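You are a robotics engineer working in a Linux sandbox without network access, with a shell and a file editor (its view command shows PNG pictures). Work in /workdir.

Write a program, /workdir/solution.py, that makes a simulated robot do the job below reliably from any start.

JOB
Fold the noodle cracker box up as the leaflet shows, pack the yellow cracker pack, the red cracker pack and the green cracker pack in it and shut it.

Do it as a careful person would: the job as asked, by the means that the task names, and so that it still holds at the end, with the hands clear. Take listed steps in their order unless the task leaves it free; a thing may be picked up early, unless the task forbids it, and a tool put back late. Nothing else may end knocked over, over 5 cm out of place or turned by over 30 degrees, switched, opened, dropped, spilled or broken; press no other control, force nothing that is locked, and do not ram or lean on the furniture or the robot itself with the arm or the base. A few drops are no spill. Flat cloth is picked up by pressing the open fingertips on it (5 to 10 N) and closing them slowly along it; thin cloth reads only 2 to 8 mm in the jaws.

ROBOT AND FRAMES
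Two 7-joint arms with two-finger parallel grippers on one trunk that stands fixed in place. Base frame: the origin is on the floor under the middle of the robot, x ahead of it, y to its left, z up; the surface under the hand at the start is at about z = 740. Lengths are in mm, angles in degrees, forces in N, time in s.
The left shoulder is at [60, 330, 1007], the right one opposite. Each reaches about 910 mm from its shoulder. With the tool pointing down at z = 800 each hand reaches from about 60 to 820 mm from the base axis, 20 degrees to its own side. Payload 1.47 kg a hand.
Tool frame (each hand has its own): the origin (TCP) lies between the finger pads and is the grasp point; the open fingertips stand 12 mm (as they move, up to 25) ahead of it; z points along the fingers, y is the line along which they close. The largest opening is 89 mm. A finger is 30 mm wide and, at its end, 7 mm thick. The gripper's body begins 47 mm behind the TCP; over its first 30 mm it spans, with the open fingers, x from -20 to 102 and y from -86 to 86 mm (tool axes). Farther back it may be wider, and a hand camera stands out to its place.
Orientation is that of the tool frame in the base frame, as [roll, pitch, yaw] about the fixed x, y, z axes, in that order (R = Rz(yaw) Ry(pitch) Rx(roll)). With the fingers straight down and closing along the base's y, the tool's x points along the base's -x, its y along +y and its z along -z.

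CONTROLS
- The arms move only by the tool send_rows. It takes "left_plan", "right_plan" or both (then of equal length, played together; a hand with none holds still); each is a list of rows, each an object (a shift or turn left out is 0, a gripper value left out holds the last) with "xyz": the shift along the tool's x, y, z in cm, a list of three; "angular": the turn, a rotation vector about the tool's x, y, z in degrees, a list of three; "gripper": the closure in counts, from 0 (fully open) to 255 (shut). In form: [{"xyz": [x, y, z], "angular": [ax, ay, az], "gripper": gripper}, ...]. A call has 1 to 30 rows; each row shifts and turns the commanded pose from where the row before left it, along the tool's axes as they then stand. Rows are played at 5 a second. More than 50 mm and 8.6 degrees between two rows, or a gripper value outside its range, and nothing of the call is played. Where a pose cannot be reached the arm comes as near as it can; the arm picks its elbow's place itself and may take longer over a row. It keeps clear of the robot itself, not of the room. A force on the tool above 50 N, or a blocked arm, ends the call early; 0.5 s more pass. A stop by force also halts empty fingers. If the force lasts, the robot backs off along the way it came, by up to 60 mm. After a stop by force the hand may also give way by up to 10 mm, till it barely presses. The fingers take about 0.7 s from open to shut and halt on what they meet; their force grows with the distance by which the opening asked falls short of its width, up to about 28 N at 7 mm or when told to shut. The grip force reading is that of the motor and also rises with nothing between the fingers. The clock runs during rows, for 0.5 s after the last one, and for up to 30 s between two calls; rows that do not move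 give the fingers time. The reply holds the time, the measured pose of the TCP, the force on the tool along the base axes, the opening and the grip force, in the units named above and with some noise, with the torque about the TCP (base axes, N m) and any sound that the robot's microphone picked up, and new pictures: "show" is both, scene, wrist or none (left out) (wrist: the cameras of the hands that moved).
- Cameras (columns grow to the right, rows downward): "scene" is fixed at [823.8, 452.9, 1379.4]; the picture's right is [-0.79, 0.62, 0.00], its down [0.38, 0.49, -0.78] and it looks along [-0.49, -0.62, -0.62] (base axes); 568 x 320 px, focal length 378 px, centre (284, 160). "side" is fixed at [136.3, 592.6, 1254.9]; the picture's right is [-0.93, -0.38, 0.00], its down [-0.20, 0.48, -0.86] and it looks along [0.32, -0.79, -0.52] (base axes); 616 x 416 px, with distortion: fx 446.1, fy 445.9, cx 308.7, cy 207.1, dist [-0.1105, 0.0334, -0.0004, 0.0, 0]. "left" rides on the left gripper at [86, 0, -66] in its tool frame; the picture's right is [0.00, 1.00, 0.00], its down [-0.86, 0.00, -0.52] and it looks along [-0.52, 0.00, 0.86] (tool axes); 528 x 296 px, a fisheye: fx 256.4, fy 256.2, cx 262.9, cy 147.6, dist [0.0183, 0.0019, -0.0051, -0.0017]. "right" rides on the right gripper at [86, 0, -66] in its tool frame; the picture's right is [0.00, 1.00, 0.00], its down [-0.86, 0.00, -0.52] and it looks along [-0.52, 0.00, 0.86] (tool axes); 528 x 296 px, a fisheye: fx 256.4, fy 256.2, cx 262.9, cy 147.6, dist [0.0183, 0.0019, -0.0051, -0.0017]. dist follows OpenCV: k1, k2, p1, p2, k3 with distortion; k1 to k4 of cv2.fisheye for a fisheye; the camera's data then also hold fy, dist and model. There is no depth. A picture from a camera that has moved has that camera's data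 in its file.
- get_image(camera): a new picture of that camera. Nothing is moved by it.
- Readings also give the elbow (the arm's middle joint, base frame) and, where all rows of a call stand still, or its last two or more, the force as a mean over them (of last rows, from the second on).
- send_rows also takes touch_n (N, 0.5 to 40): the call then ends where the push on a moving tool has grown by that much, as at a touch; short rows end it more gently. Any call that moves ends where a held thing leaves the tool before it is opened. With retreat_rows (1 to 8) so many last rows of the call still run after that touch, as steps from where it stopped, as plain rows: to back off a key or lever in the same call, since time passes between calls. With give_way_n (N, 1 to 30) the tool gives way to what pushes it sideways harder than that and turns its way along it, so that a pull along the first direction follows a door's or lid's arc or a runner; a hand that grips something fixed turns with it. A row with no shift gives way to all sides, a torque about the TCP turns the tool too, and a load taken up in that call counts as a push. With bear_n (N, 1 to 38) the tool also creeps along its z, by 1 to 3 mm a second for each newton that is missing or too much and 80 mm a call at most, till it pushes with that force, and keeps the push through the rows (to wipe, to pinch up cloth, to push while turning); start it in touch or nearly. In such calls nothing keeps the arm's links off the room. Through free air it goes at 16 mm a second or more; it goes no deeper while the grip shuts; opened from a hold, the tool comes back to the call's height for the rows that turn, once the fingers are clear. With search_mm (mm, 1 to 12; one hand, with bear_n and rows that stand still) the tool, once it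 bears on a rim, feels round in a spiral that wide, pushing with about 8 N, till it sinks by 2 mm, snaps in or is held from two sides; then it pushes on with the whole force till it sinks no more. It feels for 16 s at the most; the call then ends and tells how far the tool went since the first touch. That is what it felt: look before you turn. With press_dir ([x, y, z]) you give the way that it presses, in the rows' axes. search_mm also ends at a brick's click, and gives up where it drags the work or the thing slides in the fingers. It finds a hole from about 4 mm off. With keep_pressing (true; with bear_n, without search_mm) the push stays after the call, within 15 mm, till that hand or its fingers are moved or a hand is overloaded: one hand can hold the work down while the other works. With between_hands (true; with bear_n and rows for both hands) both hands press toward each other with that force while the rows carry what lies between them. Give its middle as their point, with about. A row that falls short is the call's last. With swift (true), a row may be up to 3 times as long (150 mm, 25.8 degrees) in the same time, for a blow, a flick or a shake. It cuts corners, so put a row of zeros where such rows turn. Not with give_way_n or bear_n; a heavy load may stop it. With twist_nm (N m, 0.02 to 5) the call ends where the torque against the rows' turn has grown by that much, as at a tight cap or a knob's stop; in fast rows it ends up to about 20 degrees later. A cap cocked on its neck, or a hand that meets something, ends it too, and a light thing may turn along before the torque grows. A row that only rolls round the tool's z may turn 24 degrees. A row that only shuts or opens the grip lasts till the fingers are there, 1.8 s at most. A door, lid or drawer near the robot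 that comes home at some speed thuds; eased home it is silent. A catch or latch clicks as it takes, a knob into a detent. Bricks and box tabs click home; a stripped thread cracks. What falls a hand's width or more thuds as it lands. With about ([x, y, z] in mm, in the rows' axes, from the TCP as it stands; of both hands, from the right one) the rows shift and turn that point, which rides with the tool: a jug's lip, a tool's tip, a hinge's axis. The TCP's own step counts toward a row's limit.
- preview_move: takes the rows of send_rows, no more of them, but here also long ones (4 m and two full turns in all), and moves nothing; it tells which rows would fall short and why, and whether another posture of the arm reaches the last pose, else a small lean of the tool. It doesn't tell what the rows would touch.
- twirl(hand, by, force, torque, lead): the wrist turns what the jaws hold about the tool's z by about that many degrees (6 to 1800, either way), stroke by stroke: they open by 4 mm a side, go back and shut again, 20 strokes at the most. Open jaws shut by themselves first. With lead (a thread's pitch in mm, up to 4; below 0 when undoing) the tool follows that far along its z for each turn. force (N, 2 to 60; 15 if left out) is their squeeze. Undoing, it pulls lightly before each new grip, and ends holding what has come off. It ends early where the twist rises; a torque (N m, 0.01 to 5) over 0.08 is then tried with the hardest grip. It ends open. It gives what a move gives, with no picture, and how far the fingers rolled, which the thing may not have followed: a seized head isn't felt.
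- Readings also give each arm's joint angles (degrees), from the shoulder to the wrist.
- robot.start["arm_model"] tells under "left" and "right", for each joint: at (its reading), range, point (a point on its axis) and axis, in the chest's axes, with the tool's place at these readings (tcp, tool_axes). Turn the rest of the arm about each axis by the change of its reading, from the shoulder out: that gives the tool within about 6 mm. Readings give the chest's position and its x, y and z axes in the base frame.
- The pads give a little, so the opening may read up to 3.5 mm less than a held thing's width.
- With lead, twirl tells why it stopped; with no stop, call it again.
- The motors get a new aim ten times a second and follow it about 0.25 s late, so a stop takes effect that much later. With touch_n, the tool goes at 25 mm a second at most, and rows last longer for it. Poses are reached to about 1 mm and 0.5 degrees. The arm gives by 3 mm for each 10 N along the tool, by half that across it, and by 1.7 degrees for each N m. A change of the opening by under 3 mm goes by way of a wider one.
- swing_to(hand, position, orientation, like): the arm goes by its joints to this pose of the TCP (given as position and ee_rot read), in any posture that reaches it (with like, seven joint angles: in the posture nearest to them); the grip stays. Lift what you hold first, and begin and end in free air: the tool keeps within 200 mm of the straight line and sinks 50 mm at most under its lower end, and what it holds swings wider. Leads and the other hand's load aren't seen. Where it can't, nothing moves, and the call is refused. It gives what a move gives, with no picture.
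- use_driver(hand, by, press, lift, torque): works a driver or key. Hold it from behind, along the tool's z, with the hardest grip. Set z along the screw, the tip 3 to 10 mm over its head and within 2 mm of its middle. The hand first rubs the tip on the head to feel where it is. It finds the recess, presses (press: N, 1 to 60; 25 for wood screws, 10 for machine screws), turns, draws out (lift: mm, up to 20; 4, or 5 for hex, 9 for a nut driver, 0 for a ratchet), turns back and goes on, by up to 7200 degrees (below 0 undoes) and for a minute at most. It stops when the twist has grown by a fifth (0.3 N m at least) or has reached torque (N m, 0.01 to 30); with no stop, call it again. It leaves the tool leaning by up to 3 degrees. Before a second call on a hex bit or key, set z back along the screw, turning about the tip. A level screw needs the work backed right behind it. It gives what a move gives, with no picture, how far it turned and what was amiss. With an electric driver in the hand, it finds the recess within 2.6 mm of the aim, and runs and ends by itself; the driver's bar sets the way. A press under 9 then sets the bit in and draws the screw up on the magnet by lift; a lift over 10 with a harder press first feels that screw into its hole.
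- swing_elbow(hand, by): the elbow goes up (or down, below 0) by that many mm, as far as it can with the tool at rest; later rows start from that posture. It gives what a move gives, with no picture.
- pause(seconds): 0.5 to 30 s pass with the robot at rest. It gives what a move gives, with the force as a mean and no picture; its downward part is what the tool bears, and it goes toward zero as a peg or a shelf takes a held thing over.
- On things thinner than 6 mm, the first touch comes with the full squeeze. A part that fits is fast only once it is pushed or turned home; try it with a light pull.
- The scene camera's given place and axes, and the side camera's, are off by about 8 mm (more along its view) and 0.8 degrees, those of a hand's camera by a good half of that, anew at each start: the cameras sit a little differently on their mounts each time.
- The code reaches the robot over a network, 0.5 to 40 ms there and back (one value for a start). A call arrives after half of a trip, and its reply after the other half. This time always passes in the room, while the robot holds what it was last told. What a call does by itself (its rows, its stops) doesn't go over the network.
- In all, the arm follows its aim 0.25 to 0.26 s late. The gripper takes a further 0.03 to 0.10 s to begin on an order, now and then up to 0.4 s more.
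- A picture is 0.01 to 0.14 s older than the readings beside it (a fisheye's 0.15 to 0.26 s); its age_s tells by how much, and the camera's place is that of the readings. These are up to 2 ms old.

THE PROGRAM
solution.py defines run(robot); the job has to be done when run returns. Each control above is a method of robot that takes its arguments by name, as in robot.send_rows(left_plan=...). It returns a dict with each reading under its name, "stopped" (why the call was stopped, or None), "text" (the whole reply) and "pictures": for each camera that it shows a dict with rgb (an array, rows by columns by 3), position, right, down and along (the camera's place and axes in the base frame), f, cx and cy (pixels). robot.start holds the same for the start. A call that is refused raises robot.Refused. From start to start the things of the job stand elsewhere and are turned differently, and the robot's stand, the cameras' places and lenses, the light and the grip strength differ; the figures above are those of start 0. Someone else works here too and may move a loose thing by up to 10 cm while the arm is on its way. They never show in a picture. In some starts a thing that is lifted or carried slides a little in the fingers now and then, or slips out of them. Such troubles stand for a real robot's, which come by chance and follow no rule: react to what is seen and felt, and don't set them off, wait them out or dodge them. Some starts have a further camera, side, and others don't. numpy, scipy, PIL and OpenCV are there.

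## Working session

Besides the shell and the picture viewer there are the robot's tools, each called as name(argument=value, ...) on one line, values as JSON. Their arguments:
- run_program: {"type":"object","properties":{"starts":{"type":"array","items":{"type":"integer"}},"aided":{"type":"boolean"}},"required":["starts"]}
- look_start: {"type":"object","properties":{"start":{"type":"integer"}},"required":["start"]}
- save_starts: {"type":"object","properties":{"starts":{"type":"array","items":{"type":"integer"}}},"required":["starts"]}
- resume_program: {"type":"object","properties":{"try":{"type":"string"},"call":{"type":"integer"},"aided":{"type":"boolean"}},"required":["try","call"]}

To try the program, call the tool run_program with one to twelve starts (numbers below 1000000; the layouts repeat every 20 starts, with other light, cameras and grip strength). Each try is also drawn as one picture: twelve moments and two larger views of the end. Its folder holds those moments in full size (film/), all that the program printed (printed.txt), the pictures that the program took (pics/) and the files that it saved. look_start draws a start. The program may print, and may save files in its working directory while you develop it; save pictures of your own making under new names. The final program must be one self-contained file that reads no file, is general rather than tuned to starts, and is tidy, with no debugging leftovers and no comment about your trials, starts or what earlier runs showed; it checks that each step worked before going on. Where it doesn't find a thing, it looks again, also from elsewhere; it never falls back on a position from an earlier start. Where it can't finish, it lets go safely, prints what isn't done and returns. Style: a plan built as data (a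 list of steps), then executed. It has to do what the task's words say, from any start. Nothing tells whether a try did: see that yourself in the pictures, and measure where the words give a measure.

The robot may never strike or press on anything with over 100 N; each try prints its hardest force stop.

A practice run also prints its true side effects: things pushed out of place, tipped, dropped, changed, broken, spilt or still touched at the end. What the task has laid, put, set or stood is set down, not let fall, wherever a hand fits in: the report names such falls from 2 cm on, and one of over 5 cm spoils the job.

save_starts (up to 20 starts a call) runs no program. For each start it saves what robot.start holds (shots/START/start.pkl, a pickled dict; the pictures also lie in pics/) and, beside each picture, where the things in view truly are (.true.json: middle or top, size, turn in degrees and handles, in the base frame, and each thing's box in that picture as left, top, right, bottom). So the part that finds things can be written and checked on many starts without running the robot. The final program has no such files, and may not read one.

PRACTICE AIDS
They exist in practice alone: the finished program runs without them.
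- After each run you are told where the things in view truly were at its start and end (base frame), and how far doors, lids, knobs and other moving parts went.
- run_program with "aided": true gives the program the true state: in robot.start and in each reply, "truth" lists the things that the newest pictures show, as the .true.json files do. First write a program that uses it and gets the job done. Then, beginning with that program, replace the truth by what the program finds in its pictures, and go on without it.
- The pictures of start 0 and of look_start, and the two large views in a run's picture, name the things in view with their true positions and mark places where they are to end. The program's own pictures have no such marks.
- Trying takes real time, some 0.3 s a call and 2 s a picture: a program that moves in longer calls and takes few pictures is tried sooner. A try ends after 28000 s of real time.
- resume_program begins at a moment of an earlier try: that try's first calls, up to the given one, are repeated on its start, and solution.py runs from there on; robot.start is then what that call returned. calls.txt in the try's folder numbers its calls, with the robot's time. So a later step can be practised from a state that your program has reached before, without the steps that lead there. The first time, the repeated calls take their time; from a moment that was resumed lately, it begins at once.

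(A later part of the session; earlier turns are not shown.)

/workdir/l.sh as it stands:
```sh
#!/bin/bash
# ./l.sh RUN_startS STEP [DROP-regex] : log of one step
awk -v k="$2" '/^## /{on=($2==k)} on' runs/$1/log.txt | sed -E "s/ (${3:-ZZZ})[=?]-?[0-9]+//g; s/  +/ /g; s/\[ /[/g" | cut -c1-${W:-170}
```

```bash
cd /workdir; W=230 ./l.sh 055_start46 16 'BW|LID|NW' | head -40; W=230 ./l.sh 055_start54 16 'BW|LID|NW' | head -40;  W=230 ./l.sh 055_start40 16 'BW|LID|NW' | head -40
```

```text
## 16 raise the back wall and the lid call 456 t 617 frame [398.9 -51.8 740. ] 3.8 box[-1.9 -0. ]0 WT=78 NBE=88 FBE=87 FWG=52 FL=99
457 618 withdraw:1031 L[2.2 -184.4 15. ] F[-0.3 0.5 0.3] w0 box[-2.8 1. ]0 WT=78 NBE=88 FBE=87 FWG=52 FL=99
458 619 withdraw:1032 L[2.5 -182.8 100.3] F[0.5 0.1 -0.6] w0 box[-2.8 1. ]0 WT=78 NBE=88 FBE=87 FWG=52 FL=99
459 624 clear_hands:1059 L[0.1 127.9 151.1] F[-0.2 -0.1 0. ] w0 R[-21. -219.6 149.9] F[0.9 -0.6 0.4] w0 box[-2.8 1. ]0 WT=78 NBE=88 FBE?87 FWG=52 FL=99
460 625 clear_hands:1059 L[0.3 128.3 150.9] F[-0.9 -0.8 -0.3] w0 R[-20.5 -219.7 149.3] F[-0. -0.5 0.4] w0 box[-2.8 1. ]0 WT=78 NBE=88 FBE?87 FWG=52 FL=99
461 626 find_box:978 L[82.4 109.4 134.3] F[0.1 0.4 1. ] w31 box[-2.8 1. ]0 WT=78 NBE?88 FBE?87 FWG=52 FL=99
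 V48 l share 0.93 n198 0.2s err[-0.3 0.1]-0.1
463 628 pinch_front:1086 L[51.9 83.7 62.6] F[-0.2 -0.2 -0.4] w31 box[0.3 -0.1]0 WT=78 NBE?88 FBE=87 FWG?52 FL=99
464 629 pinch_front:1086 L[52.5 82.8 63.2] F[0.1 -0.6 -0.2] w31 box[0.3 -0.1]0 WT=78 NBE?88 FBE=87 FWG?52 FL=99
465 631 lower:1050 L[51.9 82.6 19.3] F[0.9 1. -0.3] w31 box[0.3 -0.1]0 WT=78 NBE?88 FBE=87 FWG?52 FL=99
466 633 pinch_front:1088 L[51.7 82.6 19.1] F[-0.2 0.1 0. ] w10 box[0.3 -1.1]0 WT=78 NBE?88 FBE=87 FWG?52 FL=99
467 635 find_box:978 R[-48.1 -210.4 142.8] F[-1. -0. 0.3] w25 box[0.3 -1.1]0 WT=78 NBE?88 FBE=87 FWG?52 FL=99
468 637 find_box:978 R[-78.8 -199.9 136.2] F[0.6 0.2 0.7] w49 box[0.3 -1.1]0 WT=78 NBE=88 FBE=87 FWG?52 FL?99
469 639 find_box:978 R[-105.8 -190.9 129.8] F[0.3 -0.1 0.9] w70 box[0.3 -1.1]0 WT=78 NBE=88 FBE=87 FWG?52 FL?99
 V49 r share 0.99 n98 0.2s err[1.7 -0.8]-0.4
471 642 raise_back_:1386 R[-103.9 -209.9 18.1] F[1. -0.5 0.1] w70 box[-1.7 0.8]0 WT=78 NBE=88 FBE?87 FWG?52 FL=99
472 642 raise_back_:1386 R[-105.8 -209.5 17.5] F[-0.8 0.6 0.2] w70 box[-1.7 0.8]0 WT=78 NBE=88 FBE?87 FWG?52 FL=99
473 645 raise_back_:1387 R[-96.7 -209.2 19. ] F[-0.8 1.4 6.3] w3 box[-1.9 -2.2]0 WT=78 NBE=88 FBE?87 FWG?52 FL=99
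474 646 raise_back_:1393 R[-97.2 -209. 19. ] F[0.1 -0.1 -0.3] w3 box[-1.9 -2.2]0 WT=78 NBE=88 FBE?87 FWG?52 FL=99 STOP row 1 (right hand): the arm was blocked (forearm on somethi
!! Could not raise the back wall and the lid: stopped in row 1 (right hand): the arm was blocked (forearm on something outside); the commanded pose is now the measured one.
475 648 withdraw:1029 R[-98. -209.2 18.3] F[-0.6 -0.5 -0.7] w28 box[-0.9 -3.2]1 WT=78 NBE=88 FBE?87 FWG?52 FL=99
476 649 withdraw:1032 R[-96.2 -210.9 165.8] F[0.2 -1. 0. ] w28 box[-2.9 -2.1]0 WT=78 NBE?88 FBE=87 FWG?52 FL=99 rq[36 -49 -50 158 0 64] STOP row 6 (right hand): the arm was blocked; the commanded pose
477 651 withdraw:1029 L[48. 82.1 19.3] F[-0.2 0. -0.1] w28 box[-2.8 -1.1]0 WT=76 NBE?88 FBE=87 FWG?52 FL=99
478 652 withdraw:1032 L[48. 83.3 239.8] F[-0.4 -0.1 -0.5] w28 box[-2.8 -1.1]0 WT=76 NBE=88 FBE?87 FWG=52 FL=99
479 653 withdraw:1032 R[-97.7 -209.4 177.4] F[0.5 0.6 0.6] w28 box[-2.8 -1.1]0 WT=76 NBE=88 FBE?87 FWG=52 FL=99 rq[36 -50 -48 157 0 66] STOP row 2 (right hand): the arm was blocked; the commanded pose
480 654 let_go:1044 R[-109.4 -208.6 175.7] F[-0.3 -0.7 0. ] w28 box[-2.8 -1.1]0 WT=76 NBE=88 FBE?87 FWG?52 FL=99 rq[35 -50 -49 157 1 68] STOP row 2 (right hand): the arm was blocked; the commanded pose
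!! Could not raise the back wall and the lid: stopped in row 2 (right hand): the arm was blocked; the commanded pose is now the measured one.
481 655 withdraw:1032 R[-112.1 -207.7 177.5] F[-0.5 -0.2 0.3] w28 box[-2.8 -1.1]0 WT=76 NBE=88 FBE?87 FWG?52 FL=99 rq[35 -50 -48 157 1 69] STOP row 2 (right hand): the arm was blocked; the commanded pose
482 657 withdraw:1032 R[-113.8 -207.5 182. ] F[-0.2 0.7 -0.2] w28 box[-2.8 -1.1]0 WT=76 NBE=88 FBE?87 FWG?52 FL=99 rq[33 -48 -46 156 4 70] STOP row 2 (right hand): the arm was blocked; the commanded pose
483 658 let_go:1044 R[-163.1 -217. 182.3] F[0.8 0.2 -0.6] w28 box[-2.8 -1.1]0 WT=76 NBE=88 FBE?87 FWG?52 FL=99 rq[29 -49 -51 156 4 81]
485 660 withdraw:1032 R[-163.8 -217.5 239.7] F[-1.1 0.3 -0.4] w28 box[-2.8 -1.1]0 WT=76 NBE=88 FBE=87 FWG?52 FL=99
487 664 clear_hands:1059 L[-0.8 129.4 239.9] F[-0.4 1.5 0. ] w0 R[-18.7 -219.2 239.2] F[-0.6 0.5 0.5] w0 box[-2.8 -1.1]0 WT=76 NBE=88 FBE?87 FWG=52 FL=99
488 666 clear_hands:1059 L[-0.7 129.5 239.9] F[1. -0.3 -0.5] w0 R[-19.1 -219. 238.9] F[-0.7 0.6 1.1] w0 box[-2.8 -1.1]0 WT=76 NBE=88 FBE?87 FWG=52 FL=99
490 669 clear_hands:1059 L[0.3 129. 239.9] F[-0.1 -0.1 -0.4] w0 R[-18.9 -219. 239.3] F[0.1 -0.3 0.1] w0 box[-2.8 -1.1]0 WT=76 NBE=88 FBE?87 FWG=52 FL=99
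491 670 find_box:978 L[30.4 80.6 190. ] F[-0.5 0.5 -0.6] w61 box[-2.8 -1.1]0 WT=76 NBE?88 FBE=87 FWG?52 FL=99
 V50 l share 0.78 n196 0.6s err[-0.5 0.6]-0.4 BW35 LID22(0)! BAD
493 672 withdraw:1032 L[32.9 82.5 239.5] F[-0.5 -0.5 -0.7] w61 box[0.5 -0.6]0 WT=76 NBE=88 FBE?87 FWG=52 FL=99
494 673 clear_hands:1059 L[-0.3 129.9 240.4] F[0.8 -0.2 0.3] w0 R[-20.4 -219.9 239.6] F[0.1 -0.3 -0.4] w0 box[0.5 -0.6]0 WT=76 NBE=88 FBE?87 FWG=52 FL=99
495 675 find_box:978 L[82.9 110.8 135.5] F[-0.8 0.2 -0.2] w30 box[0.5 -0.6]0 WT=76 NBE?88 FBE=87 FWG?52 FL=99
 V51 l share 0.77 n154 0.6s err[-1.1 0.4]-0.3 BW33 LID21(0)! BAD
## 16 raise the back wall and the lid call 523 t 691 frame [398.1 -51. 740. ] 5.5 box[-2.1 0.2]1 WT=78 NBE=88 FBE=86 FWG=52 FL=99
524 693 withdraw:1031 L[-2.5 -183.6 16.2] F[-0.2 -0.2 -0.8] w0 box[-2.1 0.2]1 WT=78 NBE=88 FBE=86 FWG=52 FL=99
525 694 withdraw:1032 L[-2.6 -181.6 98.9] F[0.7 -0.2 -0.2] w0 box[-2.1 0.2]1 WT=78 NBE=88 FBE=86 FWG=52 FL=99
526 698 clear_hands:1059 L[1.6 127.4 151.5] F[-0.9 -0.2 -0.3] w0 R[-20.1 -220.5 149.6] F[0.6 -0.8 0. ] w0 box[-2.1 0.2]1 WT=78 NBE=88 FBE?86 FWG=52 FL=99
528 700 clear_hands:1059 L[0.5 127.4 150.9] F[0.3 0.5 -0.1] w0 R[-19.6 -220.8 149.5] F[-0.1 -0.8 -0.9] w0 box[-2.1 0.2]1 WT=78 NBE=88 FBE?86 FWG=52 FL=99
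530 702 find_box:978 L[82.2 111.7 135.9] F[-0.5 1.3 -0.4] w30 box[-2.1 0.2]1 WT=78 NBE?88 FBE?86 FWG=52 FL=99
 V54 l share 0.89 n189 0.2s err[0.6 0.5]0.0
532 704 pinch_front:1086 L[51.2 81.9 63.4] F[-0.5 0.4 0.6] w30 box[-0.6 -0.5]-0 WT=78 NBE?88 FBE=86 FWG?52 FL=99
533 704 pinch_front:1086 L[53. 82.6 61.6] F[-0.2 -0.3 -0.8] w30 box[-0.6 -0.5]-0 WT=78 NBE?88 FBE=86 FWG?52 FL=99
534 707 lower:1050 L[53.2 83.7 15.7] F[0.1 -0.6 -0.6] w30 box[-0.6 -0.5]-0 WT=78 NBE?88 FBE=86 FWG?52 FL=99
535 708 pinch_front:1088 L[53.2 83.7 15.5] F[-0. 0.4 0.2] w9 box[-0.5 0.5]-0 WT=77 NBE?88 FBE=86 FWG?52 FL=99
536 710 find_box:978 R[-50.3 -210.3 143. ] F[0. 0.1 0.3] w25 box[-0.5 0.5]-0 WT=77 NBE?88 FBE=86 FWG?52 FL=99
537 712 find_box:978 R[-78.6 -199. 136.1] F[0.7 0.6 -0.4] w49 box[0.5 0.4]-0 WT=77 NBE=88 FBE=86 FWG?52 FL?99
538 714 find_box:978 R[-104.7 -189.8 129.3] F[-0.1 0. 0.1] w70 box[-0.5 0.5]-0 WT=77 NBE=88 FBE=86 FWG?52 FL?99
 V55 r share 0.95 n106 0.2s err[1.7 0. ]-0.3
540 718 raise_back_:1386 R[-107.3 -209.2 19.7] F[-0.3 0.8 -0.6] w70 box[-0.7 -0.1]0 WT=77 NBE=88 FBE?86 FWG?52 FL=99
541 718 raise_back_:1386 R[-104.5 -209.9 17.8] F[-0.2 -0.1 -0.2] w70 box[-0.7 -0.1]0 WT=77 NBE=88 FBE?86 FWG?52 FL=99
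542 721 raise_back_:1387 R[-95.3 -210.1 17. ] F[0.5 1.8 2.7] w3 box[-0.9 -2.1]0 WT=77 NBE=88 FBE?86 FWG?52 FL=99
543 727 raise_back_:1393 R[-96. -72.6 123.1] F[-2.1 -2.1 -0. ] w3 box[0.4 0.8]0 WT=77 NBE=89 FBE?86 FWG?52 FL=99
545 732 raise_back_:1394 R[-94.7 -108.4 105.1] F[-0.8 0.6 3.9] w3 box[0.2 -1.2]1 WT=77 NBE=89 FBE?86 FWG?52 FL=99
547 734 raise_back_:1396 R[-96.4 -121.8 111.9] F[-1. -0.1 -0.1] w3 box[-0.7 -0.1]0 WT=77 NBE=89 FBE?86 FWG?52 FL=99
548 736 raise_back_:1397 R[-103.6 -122.1 112.8] F[0.1 0. -0.1] w70 box[-0.8 -1.1]0 WT=77 NBE=89 FBE?86 FWG?52 FL=99
549 737 raise_back_:1398 R[-103.9 -84. 134.2] F[-1.1 0.1 0.1] w70 box[-0.8 -1.1]0 WT=77 NBE=89 FBE?86 FWG?52 FL=99 REACH rightrow 2 (row 2: the arm would meet the other arm; short by 8.0 mm and 0.0 degrees)
!! Could not raise the back wall and the lid: a pose is out of reach.
550 738 withdraw:1032 R[-103.6 -83.9 134.5] F[0.2 1. 0.6] w70 box[-0.8 -1.1]0 WT=77 NBE=89 FBE?86 FWG?52 FL=99 REACH rightrow 1 (row 1: the arm would meet the other arm; short by 33.0 mm and 0.0 degrees)
551 739 withdraw:1029 L[51.5 83.3 16. ] F[0.2 -0. 0.2] w28 box[-0.7 -0.1]0 WT=75 NBE=89 FBE?86 FWG?52 FL=99
552 741 withdraw:1032 L[49.2 83.1 239.8] F[0.4 -0. 0.3] w28 box[-0.7 -0.1]0 WT=75 NBE=89 FBE=87 FWG?52 FL=99
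553 742 withdraw:1032 R[-105. -83.3 237.5] F[0. 0.1 -0.4] w70 box[-0.7 -0.1]0 WT=75 NBE=89 FBE?87 FWG?52 FL=99
554 745 clear_hands:1059 L[3.2 129.2 241.9] F[0.6 -0.3 -0.3] w0 R[-20.7 -221.4 244.9] F[0.5 0. 0.3] w0 box[-0.7 -0.1]0 WT=75 NBE=89 FBE?87 FWG=52 FL=99
557 750 clear_hands:1059 L[3.2 129.1 240.7] F[0.2 0.3 0.2] w0 R[-20.2 -220.3 244.2] F[-0.1 -0.8 -0.2] w0 box[-0.7 -0.1]0 WT=75 NBE=89 FBE?87 FWG=52 FL=99
559 753 clear_hands:1059 L[3.3 129. 240.7] F[-0.1 -0.2 0.3] w0 R[-20.7 -221.7 245. ] F[-0.2 0.1 -0.1] w0 box[-0.7 -0.1]0 WT=75 NBE=89 FBE?87 FWG=52 FL=99
561 755 find_box:978 L[27.9 77.7 190.2] F[-0.5 -0.2 -0.6] w60 box[-0.7 -0.1]0 WT=75 NBE?89 FBE?87 FWG=52 FL=99
 V56 l share 0.94 n237 0.3s err[0.6 0.4]0.5 BW36 LID24(24)
563 756 withdraw:1032 L[29.5 80.1 239.6] F[0.2 0.3 -0.3] w60 box[-0.6 -0.4]-0 WT=75 NBE?89 FBE?87 FWG=52 FL=99
564 757 clear_hands:1059 L[1.4 128.9 241.3] F[-0.2 -0.2 -0.2] w0 R[-19.3 -220.1 239. ] F[-0. -0.2 -0.2] w0 box[-0.6 -0.4]-0 WT=75 NBE=89 FBE?87 FWG=52 FL=99
566 760 find_box:978 L[82.3 106.9 132.9] F[0.2 0.2 0. ] w30 box[-0.6 -0.4]-0 WT=75 NBE?89 FBE=87 FWG=52 FL=99
 V57 l share 0.84 n177 0.2s err[-0.9 0.8]0.5 BW36 LID24(24)
568 762 pinch_front:1086 L[53.1 84.8 63.8] F[-0.6 0.4 -0.3] w30 box[0.9 -0.8]-1 WT=75 NBE?89 FBE=87 FWG?52 FL=99
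569 763 pinch_front:1086 L[52.4 83.9 61.8] F[-0.6 0.4 -0.1] w30 box[0.9 -0.8]-1 WT=75 NBE?89 FBE=87 FWG?52 FL=99
570 765 lower:1050 L[51.4 83.4 25.9] F[-0.8 0.4 -0.2] w30 box[0.9 -0.8]-1 WT=75 NBE?89 FBE=87 FWG?52 FL=99
## 16 raise the back wall and the lid call 457 t 628 frame [398.4 -112.4 740. ] 5.1 box[0.6 -0.7]-0 WT=79 NBE=87 FBE=89 FWG=53 FL=100
458 630 withdraw:1031 L[-2.1 -183.9 14. ] F[-0.5 -0.3 -0.7] w0 box[-0.4 -0.6]-0 WT=79 NBE=87 FBE=89 FWG=53 FL=100
459 631 withdraw:1032 L[-2. -183.5 101.2] F[0.3 0.2 -0.9] w0 box[-0.4 -0.6]-0 WT=79 NBE=87 FBE=89 FWG=53 FL=100
460 635 clear_hands:1059 L[-0.5 129.4 148.4] F[0.4 0.1 -0.7] w0 R[-19.5 -218.7 149.7] F[0.2 -0.4 0.4] w0 box[-0.4 -0.6]-0 WT=79 NBE=87 FBE?89 FWG=53 FL=100
461 636 clear_hands:1059 L[-0.9 129.6 148.4] F[-0.2 0.7 0.1] w0 R[-20. -219.5 149.7] F[0.1 0.5 -0.6] w0 box[-0.4 -0.6]-0 WT=79 NBE=87 FBE?89 FWG=53 FL=100
462 637 find_box:978 L[81. 111.7 134.5] F[1.2 -0.3 -0.5] w30 box[-0.4 -0.6]-0 WT=79 NBE?87 FBE?89 FWG=53 FL=100
 V47 l share 0.93 n212 0.2s err[1.4 0.1]0.4
464 639 pinch_front:1086 L[52.5 82.2 60. ] F[0. 0.1 0.1] w30 box[-1.4 -0.1]-0 WT=79 NBE?87 FBE=89 FWG?53 FL=100
465 640 pinch_front:1086 L[53.1 82.7 63.7] F[0.6 0.3 0.5] w30 box[-1.4 -0.1]-0 WT=79 NBE?87 FBE=89 FWG?53 FL=100
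466 642 lower:1050 L[52.8 83.1 19.9] F[-0. 0.8 -1. ] w30 box[-1.4 -0.1]-0 WT=79 NBE?87 FBE=89 FWG?53 FL=100
467 644 pinch_front:1088 L[52.5 82.9 19.7] F[-0.1 -0.2 0. ] w10 box[-1.4 -0.1]-0 WT=78 NBE?87 FBE=89 FWG?53 FL=100
468 646 find_box:978 R[-49.6 -209.1 142.9] F[-1.3 1. 0. ] w23 box[-0.4 -0.2]-0 WT=78 NBE?87 FBE=89 FWG?53 FL=100
469 648 find_box:978 R[-77.3 -199.9 136.4] F[-0.2 -0.4 0. ] w47 box[-0.4 -0.2]-0 WT=78 NBE=87 FBE=89 FWG?53 FL=100
471 651 find_box:978 R[-104.7 -190.5 129.8] F[0. 0.4 0.2] w70 box[-0.4 -0.2]-0 WT=78 NBE=87 FBE=89 FWG?53 FL?100
473 653 find_box:978 R[-104.2 -190.1 129.9] F[0.3 -0.5 0. ] w70 box[-0.4 -0.2]-0 WT=78 NBE=87 FBE=89 FWG?53 FL?100
 V48 r share 0.97 n110 0.2s err[-0.5 1.1]0.4
476 656 raise_back_:1386 R[-104.8 -210.5 18.1] F[0.2 -0.8 0.4] w70 box[0.5 -1.1]-0 WT=78 NBE=87 FBE?89 FWG?53 FL=100
477 657 raise_back_:1386 R[-105.4 -209.9 16.9] F[-0.1 -0.4 0.1] w70 box[0.5 -1.1]-0 WT=78 NBE=87 FBE?89 FWG?53 FL=100
478 660 raise_back_:1387 R[-97.1 -208.7 18.1] F[1.1 2.1 4.7] w3 box[0.3 -3.1]1 WT=78 NBE=87 FBE?89 FWG?53 FL=100
479 666 raise_back_:1393 R[-98. -71.8 124.4] F[-1.3 -2. -0.8] w3 box[-0.4 -0. ]-1/1 WT=78 NBE=89 FBE?89 FWG?53 FL=100
480 670 raise_back_:1394 R[-97.3 -106. 104.4] F[1.3 1.1 3.1] w3 box[0.3 -3.1]-0 WT=78 NBE=88 FBE?89 FWG?53 FL=100
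481 671 raise_back_:1396 R[-97.4 -119.4 113.7] F[0.6 1.2 -1.8] w3 box[0.4 -2.1]-0/1 WT=78 NBE=88 FBE?89 FWG?53 FL=100
482 673 raise_back_:1397 R[-106. -120.3 113.1] F[0.2 -0.4 -0.2] w70 box[0.5 -1.1]-0 WT=78 NBE=88 FBE?89 FWG?53 FL=100
483 674 raise_back_:1398 R[-106.3 -75.9 137.7] F[0.7 0.7 -0.8] w70 box[0.5 -1.1]-0 WT=78 NBE=88 FBE=89 FWG?53 FL?100
484 674 withdraw:1032 R[-106.3 -75.6 149.6] F[-0.6 1. 0.4] w70 box[0.5 -1.1]-0 WT=78 NBE=88 FBE=89 FWG?53 FL?100 REACH rightrow 1 (row 1: the arm would meet the other arm; short by 23.0 mm and 0.0 degrees)
485 676 withdraw:1029 L[53.8 82.3 19.9] F[-0. -0.2 0.1] w28 box[0.5 -1.1]-0 WT=76 NBE=88 FBE=89 FWG?53 FL?100
486 677 withdraw:1032 L[55.3 82.4 240.4] F[0.3 0.6 -0.2] w28 box[0.5 -1.1]-0 WT=76 NBE=88 FBE=89 FWG?53 FL=100
487 679 withdraw:1032 R[-106.4 -77. 240.9] F[0.3 0.8 -0.1] w70 box[0.5 -1.1]-0 WT=76 NBE=88 FBE?89 FWG?53 FL=100
489 683 find_box:978 R[-75.1 -105.4 237.5] F[0. -0.6 -0.5] w85 box[0.5 -1.1]-0 WT=76 NBE=88 FBE?89 FWG=53 FL=100
490 685 find_box:978 R[-69.6 -109.2 237. ] F[-0.6 0.1 -0.4] w85 box[0.5 -1.1]-0 WT=76 NBE=88 FBE?89 FWG=53 FL=100
 V49 r share 0.84 n241 1.3s err[1.1 -0.3]0.5 BW32(32) LID*21(21)
```

```bash
cd /workdir; cat dev/dry.py
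```

```text
import sys,glob,pickle,json,os,traceback
os.chdir('/tmp')
B={}; exec(open('/workdir/dev/base.py').read(),B)
exec('\n'.join(open(f).read() for f in sorted(glob.glob('/workdir/src/*.py'))))
np.set_printoptions(suppress=True,precision=0,linewidth=200)
S=int(sys.argv[1]); st=pickle.load(open(f'/workdir/shots/{S}/start.pkl','rb'))
T={}
for f in glob.glob(f'/workdir/shots/{S}/pics/*.true.json'):
    d=json.load(open(f)); d=d if isinstance(d,list) else d.get('things',d)
    for t in d: T[t['name']]=t
class Fake:
    class Refused(Exception): pass
    def __init__(s):
        s.start=st; s.p={h:vec(*st[h+'_position']) for h in HANDS}; s.R={h:B['Rrpy'](st[h+'_ee_rot']) for h in HANDS}; s.w={h:88.6 for h in HANDS}; s.t=0; s.press=set(); s.n=0; s.pics=0
        s.kin={h:B['Kin'](st['arm_model'][h],vec(*st['chest position'])) for h in HANDS}; s.said=set(); s.goal=''; s.rr={}
    def rep(s):
        s.n+=1; r={'stopped':None,'clock':s.t,'heard':'click'}
        for h in HANDS:
            r.update({h+'_position':list(s.p[h]),h+'_ee_rot':B['rpy'](s.R[h]),h+'_grip_width':s.w[h],h+"_wrist_force":[0,0,4], h+"_elbow":SHOULDER[h]})
            if h in s.press: r[h+'_still pressing with']=24
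        return r
    def chk(s,h):
        q,e=s.kin[h].ik(s.p[h],s.R[h]); rng=s.kin[h].rng; m=np.minimum(q-rng[:,0],rng[:,1]-q); key=(s.goal,h)
        r=np.linalg.norm(s.kin[h].fk(q)[2][5]-s.kin[h].pt[0]); s.rr.setdefault(h,[]).append(r)
        if (e>1 or m.min()<2 or abs(q[5])<9) and key not in s.said: s.said.add(key); print('   IK',s.goal,h,s.p[h],'err',round(e,1),q)
        w={k:s.p[k]-s.R[k][:,2]*200 for k in HANDS}; d=np.linalg.norm(w['left']-w['right'])
        if d<138 and (s.goal,'d') not in s.said: s.said.add((s.goal,'d')); print('   close',s.goal,round(d))
    def send_rows(s,left_plan=None,right_plan=None,**kw):
        for h,pl in (('left',left_plan),('right',right_plan)):
            if pl is None: continue
            assert 1<=len(pl)<=30; s.press.discard(h); json.dumps(pl)
            for i,r in enumerate(pl):
                x=vec(*r.get('xyz',(0,0,0)))*10; a=vec(*r.get('angular',(0,0,0))); assert np.linalg.norm(x)<=50 and np.linalg.norm(a)<=8.6,(x,a)
                s.p[h]=s.p[h]+s.R[h]@x; s.R[h]=s.R[h]@turn(a)
                if 'gripper' in r: s.w[h]=52 if r['gripper']==128 else 88.7-0.348*r['gripper']
                if i%4==3 or i==len(pl)-1: s.chk(h)
            if kw.get('keep_pressing'): s.press.add(h)
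        s.t+=0.5+0.2*len(left_plan or right_plan); return s.rep()
    def swing_to(s,hand,position,orientation,like): s.p[hand]=vec(*position); s.R[hand]=B['Rrpy'](orientation); return s.rep()
    def pause(s,seconds): s.t+=seconds; return s.rep()
    def get_image(s,camera): s.pics+=1; return {'pictures':{camera:st['pictures'][camera]}}
R=Fake(); J=[]
def check(c,m):
    if not c: print('      (check)',m)
b=T['noodle cracker box']
search_box=lambda v,f,*a:Frame(*b['centre'][:2],740,b['yaw']%360-180)
fit_box=lambda v,f,folds,*a:Fit(f,folds,1,200)
def measure_box(v,f,folds,loose,unsure):
    folds=dict(folds)
    if 'pry' in J: J.remove('pry')
    return Fit(f,folds,1,200)
_pry=Hinge.pry
def pry(s): _pry(s); return 15
Hinge.pry=pry; Hinge.push=lambda s:15
def find_pack(v,c,m,r):
    t=T.get(c+' cracker pack'); return job.packs.get(c) or Frame(*t['centre'][:2],740,t['yaw'])
fit_pack=lambda v,c,f:(f,1)
job=Job(R)
for goal,act,*a in PLAN:
    R.goal=goal[:28]; t=R.t; act(job,*a)
    x={h:(round(min(v)),round(max(v))) for h,v in R.rr.items() if min(v)<160 or max(v)>630}; R.rr={}
    if x: print(f'{R.t-t:5.0f}s',goal,x)
print(S,'time',round(R.t),'calls',R.n,'pics',R.pics)
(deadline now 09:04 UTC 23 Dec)
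flap 172+4s -> rest 100; wing 159+3s -> 93. reverse bending >14deg loses set. 033 call 340 = wings 93/97 + flap 100, flat. Pushing the lid corner with virgin BW folds LID only (BW 16). -> raise BW by pinching the near wing.
wing pinch raise works (e21; BW rest 36). box shoots away if unbraced at phi=65 -> L must press on front wall's top corner all the way. 036 call 360 = BW creased, R behind lid, L pinching
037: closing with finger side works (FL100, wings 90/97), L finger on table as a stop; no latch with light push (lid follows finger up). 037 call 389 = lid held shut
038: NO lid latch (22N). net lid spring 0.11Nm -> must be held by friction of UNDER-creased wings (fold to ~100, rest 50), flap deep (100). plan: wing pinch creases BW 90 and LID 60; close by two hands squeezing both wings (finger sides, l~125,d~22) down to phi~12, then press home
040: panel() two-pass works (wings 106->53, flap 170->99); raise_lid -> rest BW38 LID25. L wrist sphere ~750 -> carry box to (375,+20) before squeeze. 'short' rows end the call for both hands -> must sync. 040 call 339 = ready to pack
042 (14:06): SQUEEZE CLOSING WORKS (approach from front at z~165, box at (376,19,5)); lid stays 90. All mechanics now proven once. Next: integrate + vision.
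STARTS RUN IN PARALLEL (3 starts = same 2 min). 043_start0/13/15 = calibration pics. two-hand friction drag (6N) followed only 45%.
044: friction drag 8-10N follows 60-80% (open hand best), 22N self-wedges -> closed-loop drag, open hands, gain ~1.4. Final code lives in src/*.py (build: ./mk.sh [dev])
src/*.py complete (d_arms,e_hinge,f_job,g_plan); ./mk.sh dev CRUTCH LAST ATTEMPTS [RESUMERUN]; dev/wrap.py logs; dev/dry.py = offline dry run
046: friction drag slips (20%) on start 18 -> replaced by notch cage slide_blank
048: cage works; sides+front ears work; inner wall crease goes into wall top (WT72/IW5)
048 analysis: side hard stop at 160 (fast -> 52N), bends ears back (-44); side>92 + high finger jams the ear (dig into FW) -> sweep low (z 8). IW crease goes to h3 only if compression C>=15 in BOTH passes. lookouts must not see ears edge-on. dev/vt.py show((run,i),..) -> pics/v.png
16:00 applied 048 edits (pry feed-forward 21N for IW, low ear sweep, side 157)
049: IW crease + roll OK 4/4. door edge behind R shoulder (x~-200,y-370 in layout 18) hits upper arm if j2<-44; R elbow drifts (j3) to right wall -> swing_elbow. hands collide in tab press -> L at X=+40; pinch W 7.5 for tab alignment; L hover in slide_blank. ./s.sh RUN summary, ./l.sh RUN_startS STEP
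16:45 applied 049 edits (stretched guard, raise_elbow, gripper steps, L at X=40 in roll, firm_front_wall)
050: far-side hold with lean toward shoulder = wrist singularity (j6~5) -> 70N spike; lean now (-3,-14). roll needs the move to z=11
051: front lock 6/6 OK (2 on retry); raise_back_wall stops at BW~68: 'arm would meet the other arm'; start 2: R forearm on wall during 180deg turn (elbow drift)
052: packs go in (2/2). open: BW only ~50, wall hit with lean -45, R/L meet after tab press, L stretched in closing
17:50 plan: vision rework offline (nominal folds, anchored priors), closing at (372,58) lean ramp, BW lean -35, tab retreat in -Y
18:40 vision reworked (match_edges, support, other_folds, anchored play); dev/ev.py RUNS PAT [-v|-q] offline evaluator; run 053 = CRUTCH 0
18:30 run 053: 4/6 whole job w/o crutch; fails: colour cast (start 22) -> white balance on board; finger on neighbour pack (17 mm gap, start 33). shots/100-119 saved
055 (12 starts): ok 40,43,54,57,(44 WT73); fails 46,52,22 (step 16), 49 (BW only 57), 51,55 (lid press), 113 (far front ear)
```

```bash
cd /workdir; for s in 49 40 57 51; do W=200 ./l.sh 055_start$s 22 'BW|LID|NW|FWG|FL|NBE|FBE' | grep -v 'clear_hands\|withdraw' | head -22; done
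```

```text
## 22 shut the lid with its wings and flap inside call 621 t 865 frame [371.3 55.2 740. ] 5.3 box[-0.1 1.9]-0 WT=76
624 871 find_box:978 R[-31.9 -193.3 238.9] F[-0.9 0.1 0.3] w22 box[-0.1 1.9]-0 WT=76
625 873 find_box:978 R[-44.4 -165.4 239.7] F[0.4 0.2 0.2] w44 box[-0.1 1.9]-0 WT=76
626 875 find_box:978 R[-56.8 -137.4 238.8] F[1. -0.2 -0.7] w66 box[-0.1 1.9]-0 WT=76
627 877 find_box:978 R[-69.6 -109.9 239. ] F[0.1 0.9 -0.9] w88 box[-0.1 1.9]-0 WT=76
628 878 find_box:978 R[-69.6 -109.8 239. ] F[0.1 0.2 0.2] w88 box[-0.1 1.9]-0 WT=76
 V76 r share 0.88 n253 1.5s err[1.6 -0.3]0.1 BW32(32) LID*20(20)
630 881 tuck_wings:1522 L[101. 60.1 239.4] F[-0.3 -0.2 1.1] w0 box[-1.6 0.3]-0 WT=76
631 883 tuck_wings:1523 L[113.2 -3.5 226.3] F[-0. -0.1 0.1] w0 box[-1.6 0.3]-0 WT=76
632 885 tuck_wings:1523 L[127.3 -65.2 215.8] F[0.4 -0.5 -0.3] w0 box[-1.6 0.3]-0 WT=76
633 887 tuck_wings:1523 L[139.5 -121.7 204.6] F[-0.2 -0.2 0.2] w0 box[-1.6 0.3]-0 WT=76
634 889 tuck_wings:1524 L[148.8 -135.7 154.2] F[-0.7 1.1 -0.5] w0 R[-149.6 -135.6 155.5] F[0.5 0.4 0.2] w0 box[-1.6 0.3]-0 WT?76
635 890 tuck_wings:1526 L[146.8 -189.4 136.1] F[0.3 -0.4 -0.1] w0 R[-145.6 -189.8 135.1] F[-0.3 0.5 0.7] w0 box[-1.6 0.3]-0 WT?76
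636 892 tuck_wings:1527 L[112. -185.5 140.3] F[4.7 -0.5 -0. ] w0 R[-109.3 -187.2 136.8] F[-4.6 0.4 0.3] w0 box[-3.6 -0.5]2 WT?76
637 899 tuck_wings:1529 L[110.8 -24.6 142. ] F[3.6 -0.5 1.5] w0 R[-108.3 -24. 139.1] F[-3.2 0.4 1.7] w0 box[-1.9 19.4]1 WT?76
638 904 tuck_wings:1529 L[108. 45. 53.4] F[-1.4 3.6 9.9] w0 R[-106.6 45.9 52.4] F[-0.3 1.8 7.8] w0 box[-2.9 19.5]1 WT=76
639 907 tuck_wings:1532 L[144.8 44.9 109.1] F[-0. 0.9 -0.5] w0 R[-143.6 43.6 107.4] F[0.9 -0.1 0.2] w0 box[16.9 15.7]-1 WT=76
640 908 tuck_wings:1536 L[145.1 44.5 198.1] F[-0.9 0.2 0. ] w0 box[16.9 15.7]-1 WT=76
641 909 tuck_wings:1536 L[99.9 149.3 201.7] F[-0.3 0.1 -0.7] w0 box[16.9 15.7]-1 WT=76
642 910 find_box:978 R[-143.7 43.8 146.2] F[-0.6 0.2 0.1] w0 box[16.9 15.7]-1 WT=76
643 912 find_box:978 R[-88.7 10.3 172.3] F[0.5 1.1 0.1] w88 box[16.9 15.7]-1 WT=76
 V77 r share 0.55 n110 2.4s err[1.2 -19.3]0.1 BW37(27)! LID*25(25) BAD
## 22 shut the lid with its wings and flap inside call 610 t 838 frame [372.8 57.4 740. ] 5.8 box[-0.8 -0.3]-1 WT=74
613 843 find_box:978 R[-32.1 -192.9 241.7] F[-0.6 -0.2 0.7] w22 box[-0.8 -0.3]-1 WT=74
614 845 find_box:978 R[-43.8 -163.6 241. ] F[1.1 0.2 -0.4] w44 box[-0.8 -0.3]-1 WT=74
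615 848 find_box:978 R[-57.1 -136.4 240.7] F[-0.1 -1. 0.6] w66 box[-0.8 -0.3]-1 WT=74
616 850 find_box:978 R[-69.3 -107.5 241.2] F[-0.2 -0.8 1. ] w88 box[-0.8 -0.3]-1 WT=74
617 851 find_box:978 R[-69.3 -107.6 241.2] F[-0.5 -0.2 -0.2] w88 box[-0.8 -0.3]-1 WT=74
 V74 r share 0.73 n212 2.8s err[0.9 -0.5]0.5 BW32(32) LID*21(21)
619 855 tuck_wings:1522 L[99.1 60.1 238.1] F[0.3 0.7 -0.4] w0 box[-0.9 0.5]-1 WT=74
620 858 tuck_wings:1523 L[114.3 -2.2 228.1] F[-0.7 -0. 0.7] w0 box[-0.9 0.5]-1 WT=74
621 860 tuck_wings:1523 L[129.3 -63.4 217.2] F[-0.1 0.5 0.6] w0 box[-0.9 0.5]-1 WT=74
622 862 tuck_wings:1523 L[140.9 -117.7 206.5] F[-0.4 0.6 0.2] w0 box[-0.9 0.5]-1 WT=74
623 863 tuck_wings:1524 L[149.6 -133.8 158.2] F[0.1 1.2 -0.4] w0 R[-149.4 -135. 156. ] F[0.5 0.4 0.2] w0 box[-0.9 0.5]-1 WT?74
624 865 tuck_wings:1526 L[145.7 -187.7 136.9] F[-0.9 -0.6 0.9] w0 R[-145.5 -185.9 137. ] F[0.8 -0.7 -0.1] w0 box[-0.9 0.5]-1 WT?74
625 868 tuck_wings:1527 L[111.1 -183.4 140.2] F[5.1 -0.3 -0.5] w0 R[-109.6 -183.5 139.3] F[-4.4 0.5 0. ] w0 box[-3. -0.3]1 WT?74
626 874 tuck_wings:1529 L[110. -19.5 139.3] F[2.7 0. -0.6] w0 R[-109. -17.8 138.3] F[-3.9 -0.2 1.3] w0 box[-2.2 8.6]0 WT=74
627 880 tuck_wings:1529 L[110.4 45. 51.9] F[1.9 0. 0.7] w0 R[-109.1 46.2 50.5] F[-3.2 -0.2 0.7] w0 box[-1.3 7.6]0 WT=74
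628 882 tuck_wings:1532 L[144.3 44.8 109.1] F[-0.1 0.1 -0.4] w0 R[-143.4 45. 109.5] F[-0.2 0. 0.2] w0 box[-0.3 7.5]0 WT=74
629 884 tuck_wings:1536 L[143.4 44.2 198.6] F[-0.6 0.8 0. ] w0 box[-0.3 7.5]0 WT=74
630 885 tuck_wings:1536 L[100.7 152.3 199.8] F[0.5 0.9 -0.1] w0 box[-0.3 7.5]0 WT=74
631 887 find_box:978 R[-142.8 44.9 148.7] F[-0.1 -0.1 -0.7] w0 box[-0.3 7.5]0 WT=74
632 889 find_box:978 R[-90.6 10.1 173.3] F[0.1 -0.1 0.1] w88 box[-0.3 7.5]0 WT=74
 V75 r share 0.89 n229 2.6s err[0.7 -0.3]0.5 BW91(90) LID*70(71)
## 22 shut the lid with its wings and flap inside call 599 t 816 frame [373.6 57. 740. ] 4.5 box[0.5 1. ]0 WT=74
602 821 find_box:978 R[-32.1 -192.9 239.2] F[-0.1 -0.1 -0.4] w22 box[0.5 1. ]0 WT=74
603 823 find_box:978 R[-44.9 -166.3 239.3] F[0.2 -0.3 -1.1] w44 box[0.5 1. ]0 WT=74
604 825 find_box:978 R[-55.8 -138.9 239.5] F[0.2 -0.6 -1. ] w66 box[0.5 1. ]0 WT=74
605 827 find_box:978 R[-68.7 -110.9 239.6] F[-0.2 -0.2 0.2] w88 box[0.5 1. ]0 WT=74
606 828 find_box:978 R[-68.8 -110.8 239.6] F[-0.1 -0.1 0.1] w88 box[0.5 1. ]0 WT=74
 V73 r share 0.87 n251 1.4s err[0.7 -0.5]-0.8 BW30(32) LID*22(20)
608 830 tuck_wings:1522 L[100.9 61.4 241.9] F[0.1 -0.3 0.8] w0 box[-0.7 0.5]1 WT=74
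609 832 tuck_wings:1523 L[113.3 -4.4 227.9] F[-0. -0.4 -1. ] w0 box[-0.7 0.5]1 WT=74
610 835 tuck_wings:1523 L[126.6 -67. 216. ] F[0.1 -1.5 0.8] w0 box[-0.7 0.5]1 WT=74
611 836 tuck_wings:1523 L[139.6 -121. 203.1] F[-0.3 0.3 0.1] w0 box[-0.7 0.5]1 WT=74
612 838 tuck_wings:1524 L[148.3 -135.6 154.6] F[-0.6 0.2 0.7] w0 R[-151.9 -133.9 153.2] F[-0.5 -0.5 -0.1] w0 box[-0.7 0.5]1 WT?74
613 839 tuck_wings:1526 L[145.5 -189.6 134.4] F[0.8 0.1 -0.7] w0 R[-144.4 -189.5 135.2] F[-0. -0.3 -0.6] w0 box[-0.7 0.5]1 WT?74
614 842 tuck_wings:1527 L[113. -184.7 138.6] F[5.3 -0.2 -0.1] w0 R[-109. -185.6 139.5] F[-4.6 0.3 0.9] w0 box[-2.7 0.7]2 WT?74
615 848 tuck_wings:1529 L[109.8 -23.1 141.7] F[3.4 -1. 1.3] w0 R[-108.3 -24. 142.4] F[-3.6 0.1 -0.1] w0 box[-1.9 12.7]2 WT?74
616 854 tuck_wings:1529 L[109.7 45.9 50.1] F[3.6 -0.3 -0.1] w0 R[-107.4 45.3 51.4] F[-3.5 0.3 0.7] w0 box[-0. 10.5]2 WT=74
617 856 tuck_wings:1532 L[143.9 45.7 110.3] F[-0.9 -0.6 -0.7] w0 R[-141.7 44.3 110.2] F[-0.3 0. 0.2] w0 box[2. 10.4]2 WT=74
618 858 tuck_wings:1536 L[141.7 45.5 198.7] F[0.1 -0.1 -0.6] w0 box[2. 10.4]2 WT=74
619 860 tuck_wings:1536 L[102.7 150.7 201.1] F[-0.7 0.5 0. ] w0 box[2. 10.4]2 WT=74
620 860 find_box:978 R[-141.7 44. 149.2] F[0.1 -0.1 -1.3] w0 box[2. 10.4]2 WT=74
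621 862 find_box:978 R[-90.2 9.6 169.5] F[0.7 0.3 -1. ] w88 box[2. 10.4]2 WT=74
 V74 r share 0.96 n217 1.1s err[0.1 -0.8]-0.8 BW87(86) LID*76(76)
## 22 shut the lid with its wings and flap inside call 620 t 838 frame [371.3 60. 740. ] 4.8 box[0.7 -0.1]0 WT=75
623 843 find_box:978 R[-30.6 -191.8 240.2] F[0.6 -0.1 0.2] w22 box[0.7 -0.1]0 WT=75
624 845 find_box:978 R[-45.6 -164.7 241.1] F[0.2 0.4 0.4] w44 box[0.7 -0.1]0 WT=75
625 847 find_box:978 R[-56.7 -136.6 241.6] F[-0.4 -0.5 -0.4] w66 box[0.7 -0.1]0 WT=75
626 850 find_box:978 R[-69.8 -109.8 239.3] F[0.2 -0.7 0. ] w88 box[0.7 -0.1]0 WT=75
627 850 find_box:978 R[-69.9 -109.7 239.3] F[0. 0.2 -0.5] w88 box[0.7 -0.1]0 WT=75
 V78 r share 0.86 n251 1.2s err[1.6 0.1]-0.3 BW32(32) LID*22(22)
629 853 tuck_wings:1522 L[102. 63.1 241. ] F[1. 0.9 0.6] w0 box[-1.6 -0.1]0 WT=75
630 855 tuck_wings:1523 L[114.6 -3.1 229.3] F[0.5 0.5 -0.2] w0 box[-1.6 -0.1]0 WT=75
631 857 tuck_wings:1523 L[127.4 -65.5 215.5] F[-0.4 -0.3 0.6] w0 box[-1.6 -0.1]0 WT=75
632 859 tuck_wings:1523 L[139.2 -119.8 204.3] F[-0.2 0.2 0.3] w0 box[-1.6 -0.1]0 WT=75
633 860 tuck_wings:1524 L[150.1 -131.1 157.6] F[-0.4 -0.1 0.3] w0 R[-149.4 -128.8 157.8] F[-0.3 0.8 -0.7] w0 box[-1.6 -0.1]0 WT?75
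634 862 tuck_wings:1526 L[144.1 -188. 136.8] F[-0.2 -0.1 -0.2] w0 R[-145.6 -191.1 138.9] F[-0.2 0.1 -0.1] w0 box[-1.6 -0.1]0 WT?75
635 865 tuck_wings:1527 L[112.3 -181.9 141.1] F[5.1 -0.3 -0.1] w0 R[-110.7 -185.4 139.8] F[-4.8 0.2 0.9] w0 box[-3.5 1.1]1 WT?75
637 872 tuck_wings:1529 L[109.9 -20.4 139.8] F[2.9 0.4 0.8] w0 R[-109.2 -21. 139.8] F[-5. 0.6 1.2] w0 box[-1.8 10. ]1 WT?75
638 877 tuck_wings:1529 L[109.7 43.3 51.6] F[3.4 0. 1. ] w0 R[-110.5 43. 50.6] F[-2.7 1.4 -0.1] w0 box[-1.9 9. ]1 WT=75
639 880 tuck_wings:1532 L[142.8 44.6 109.5] F[0.4 0.4 -0.2] w0 R[-143.7 42.4 110.5] F[-0.4 0. -0.1] w0 box[0.1 8.8]1 WT=75
640 881 tuck_wings:1536 L[145.3 44.8 200.7] F[0.2 -0.7 -1.2] w0 box[0.1 8.8]1 WT=75
641 883 tuck_wings:1536 L[99.5 148.9 198.8] F[-0.6 0. -0.8] w0 box[0.1 8.8]1 WT=75
642 884 find_box:978 R[-143.9 41.9 150.8] F[0.8 -0.4 0.1] w0 box[0.1 8.8]1 WT=75
643 885 find_box:978 R[-90.3 10.4 170.9] F[-1. -0.5 -0.3] w88 box[0.1 8.8]1 WT=75
 V79 r share 0.93 n219 1.2s err[0.6 -1.6]-0.8 BW86(86) LID*76(77)
```

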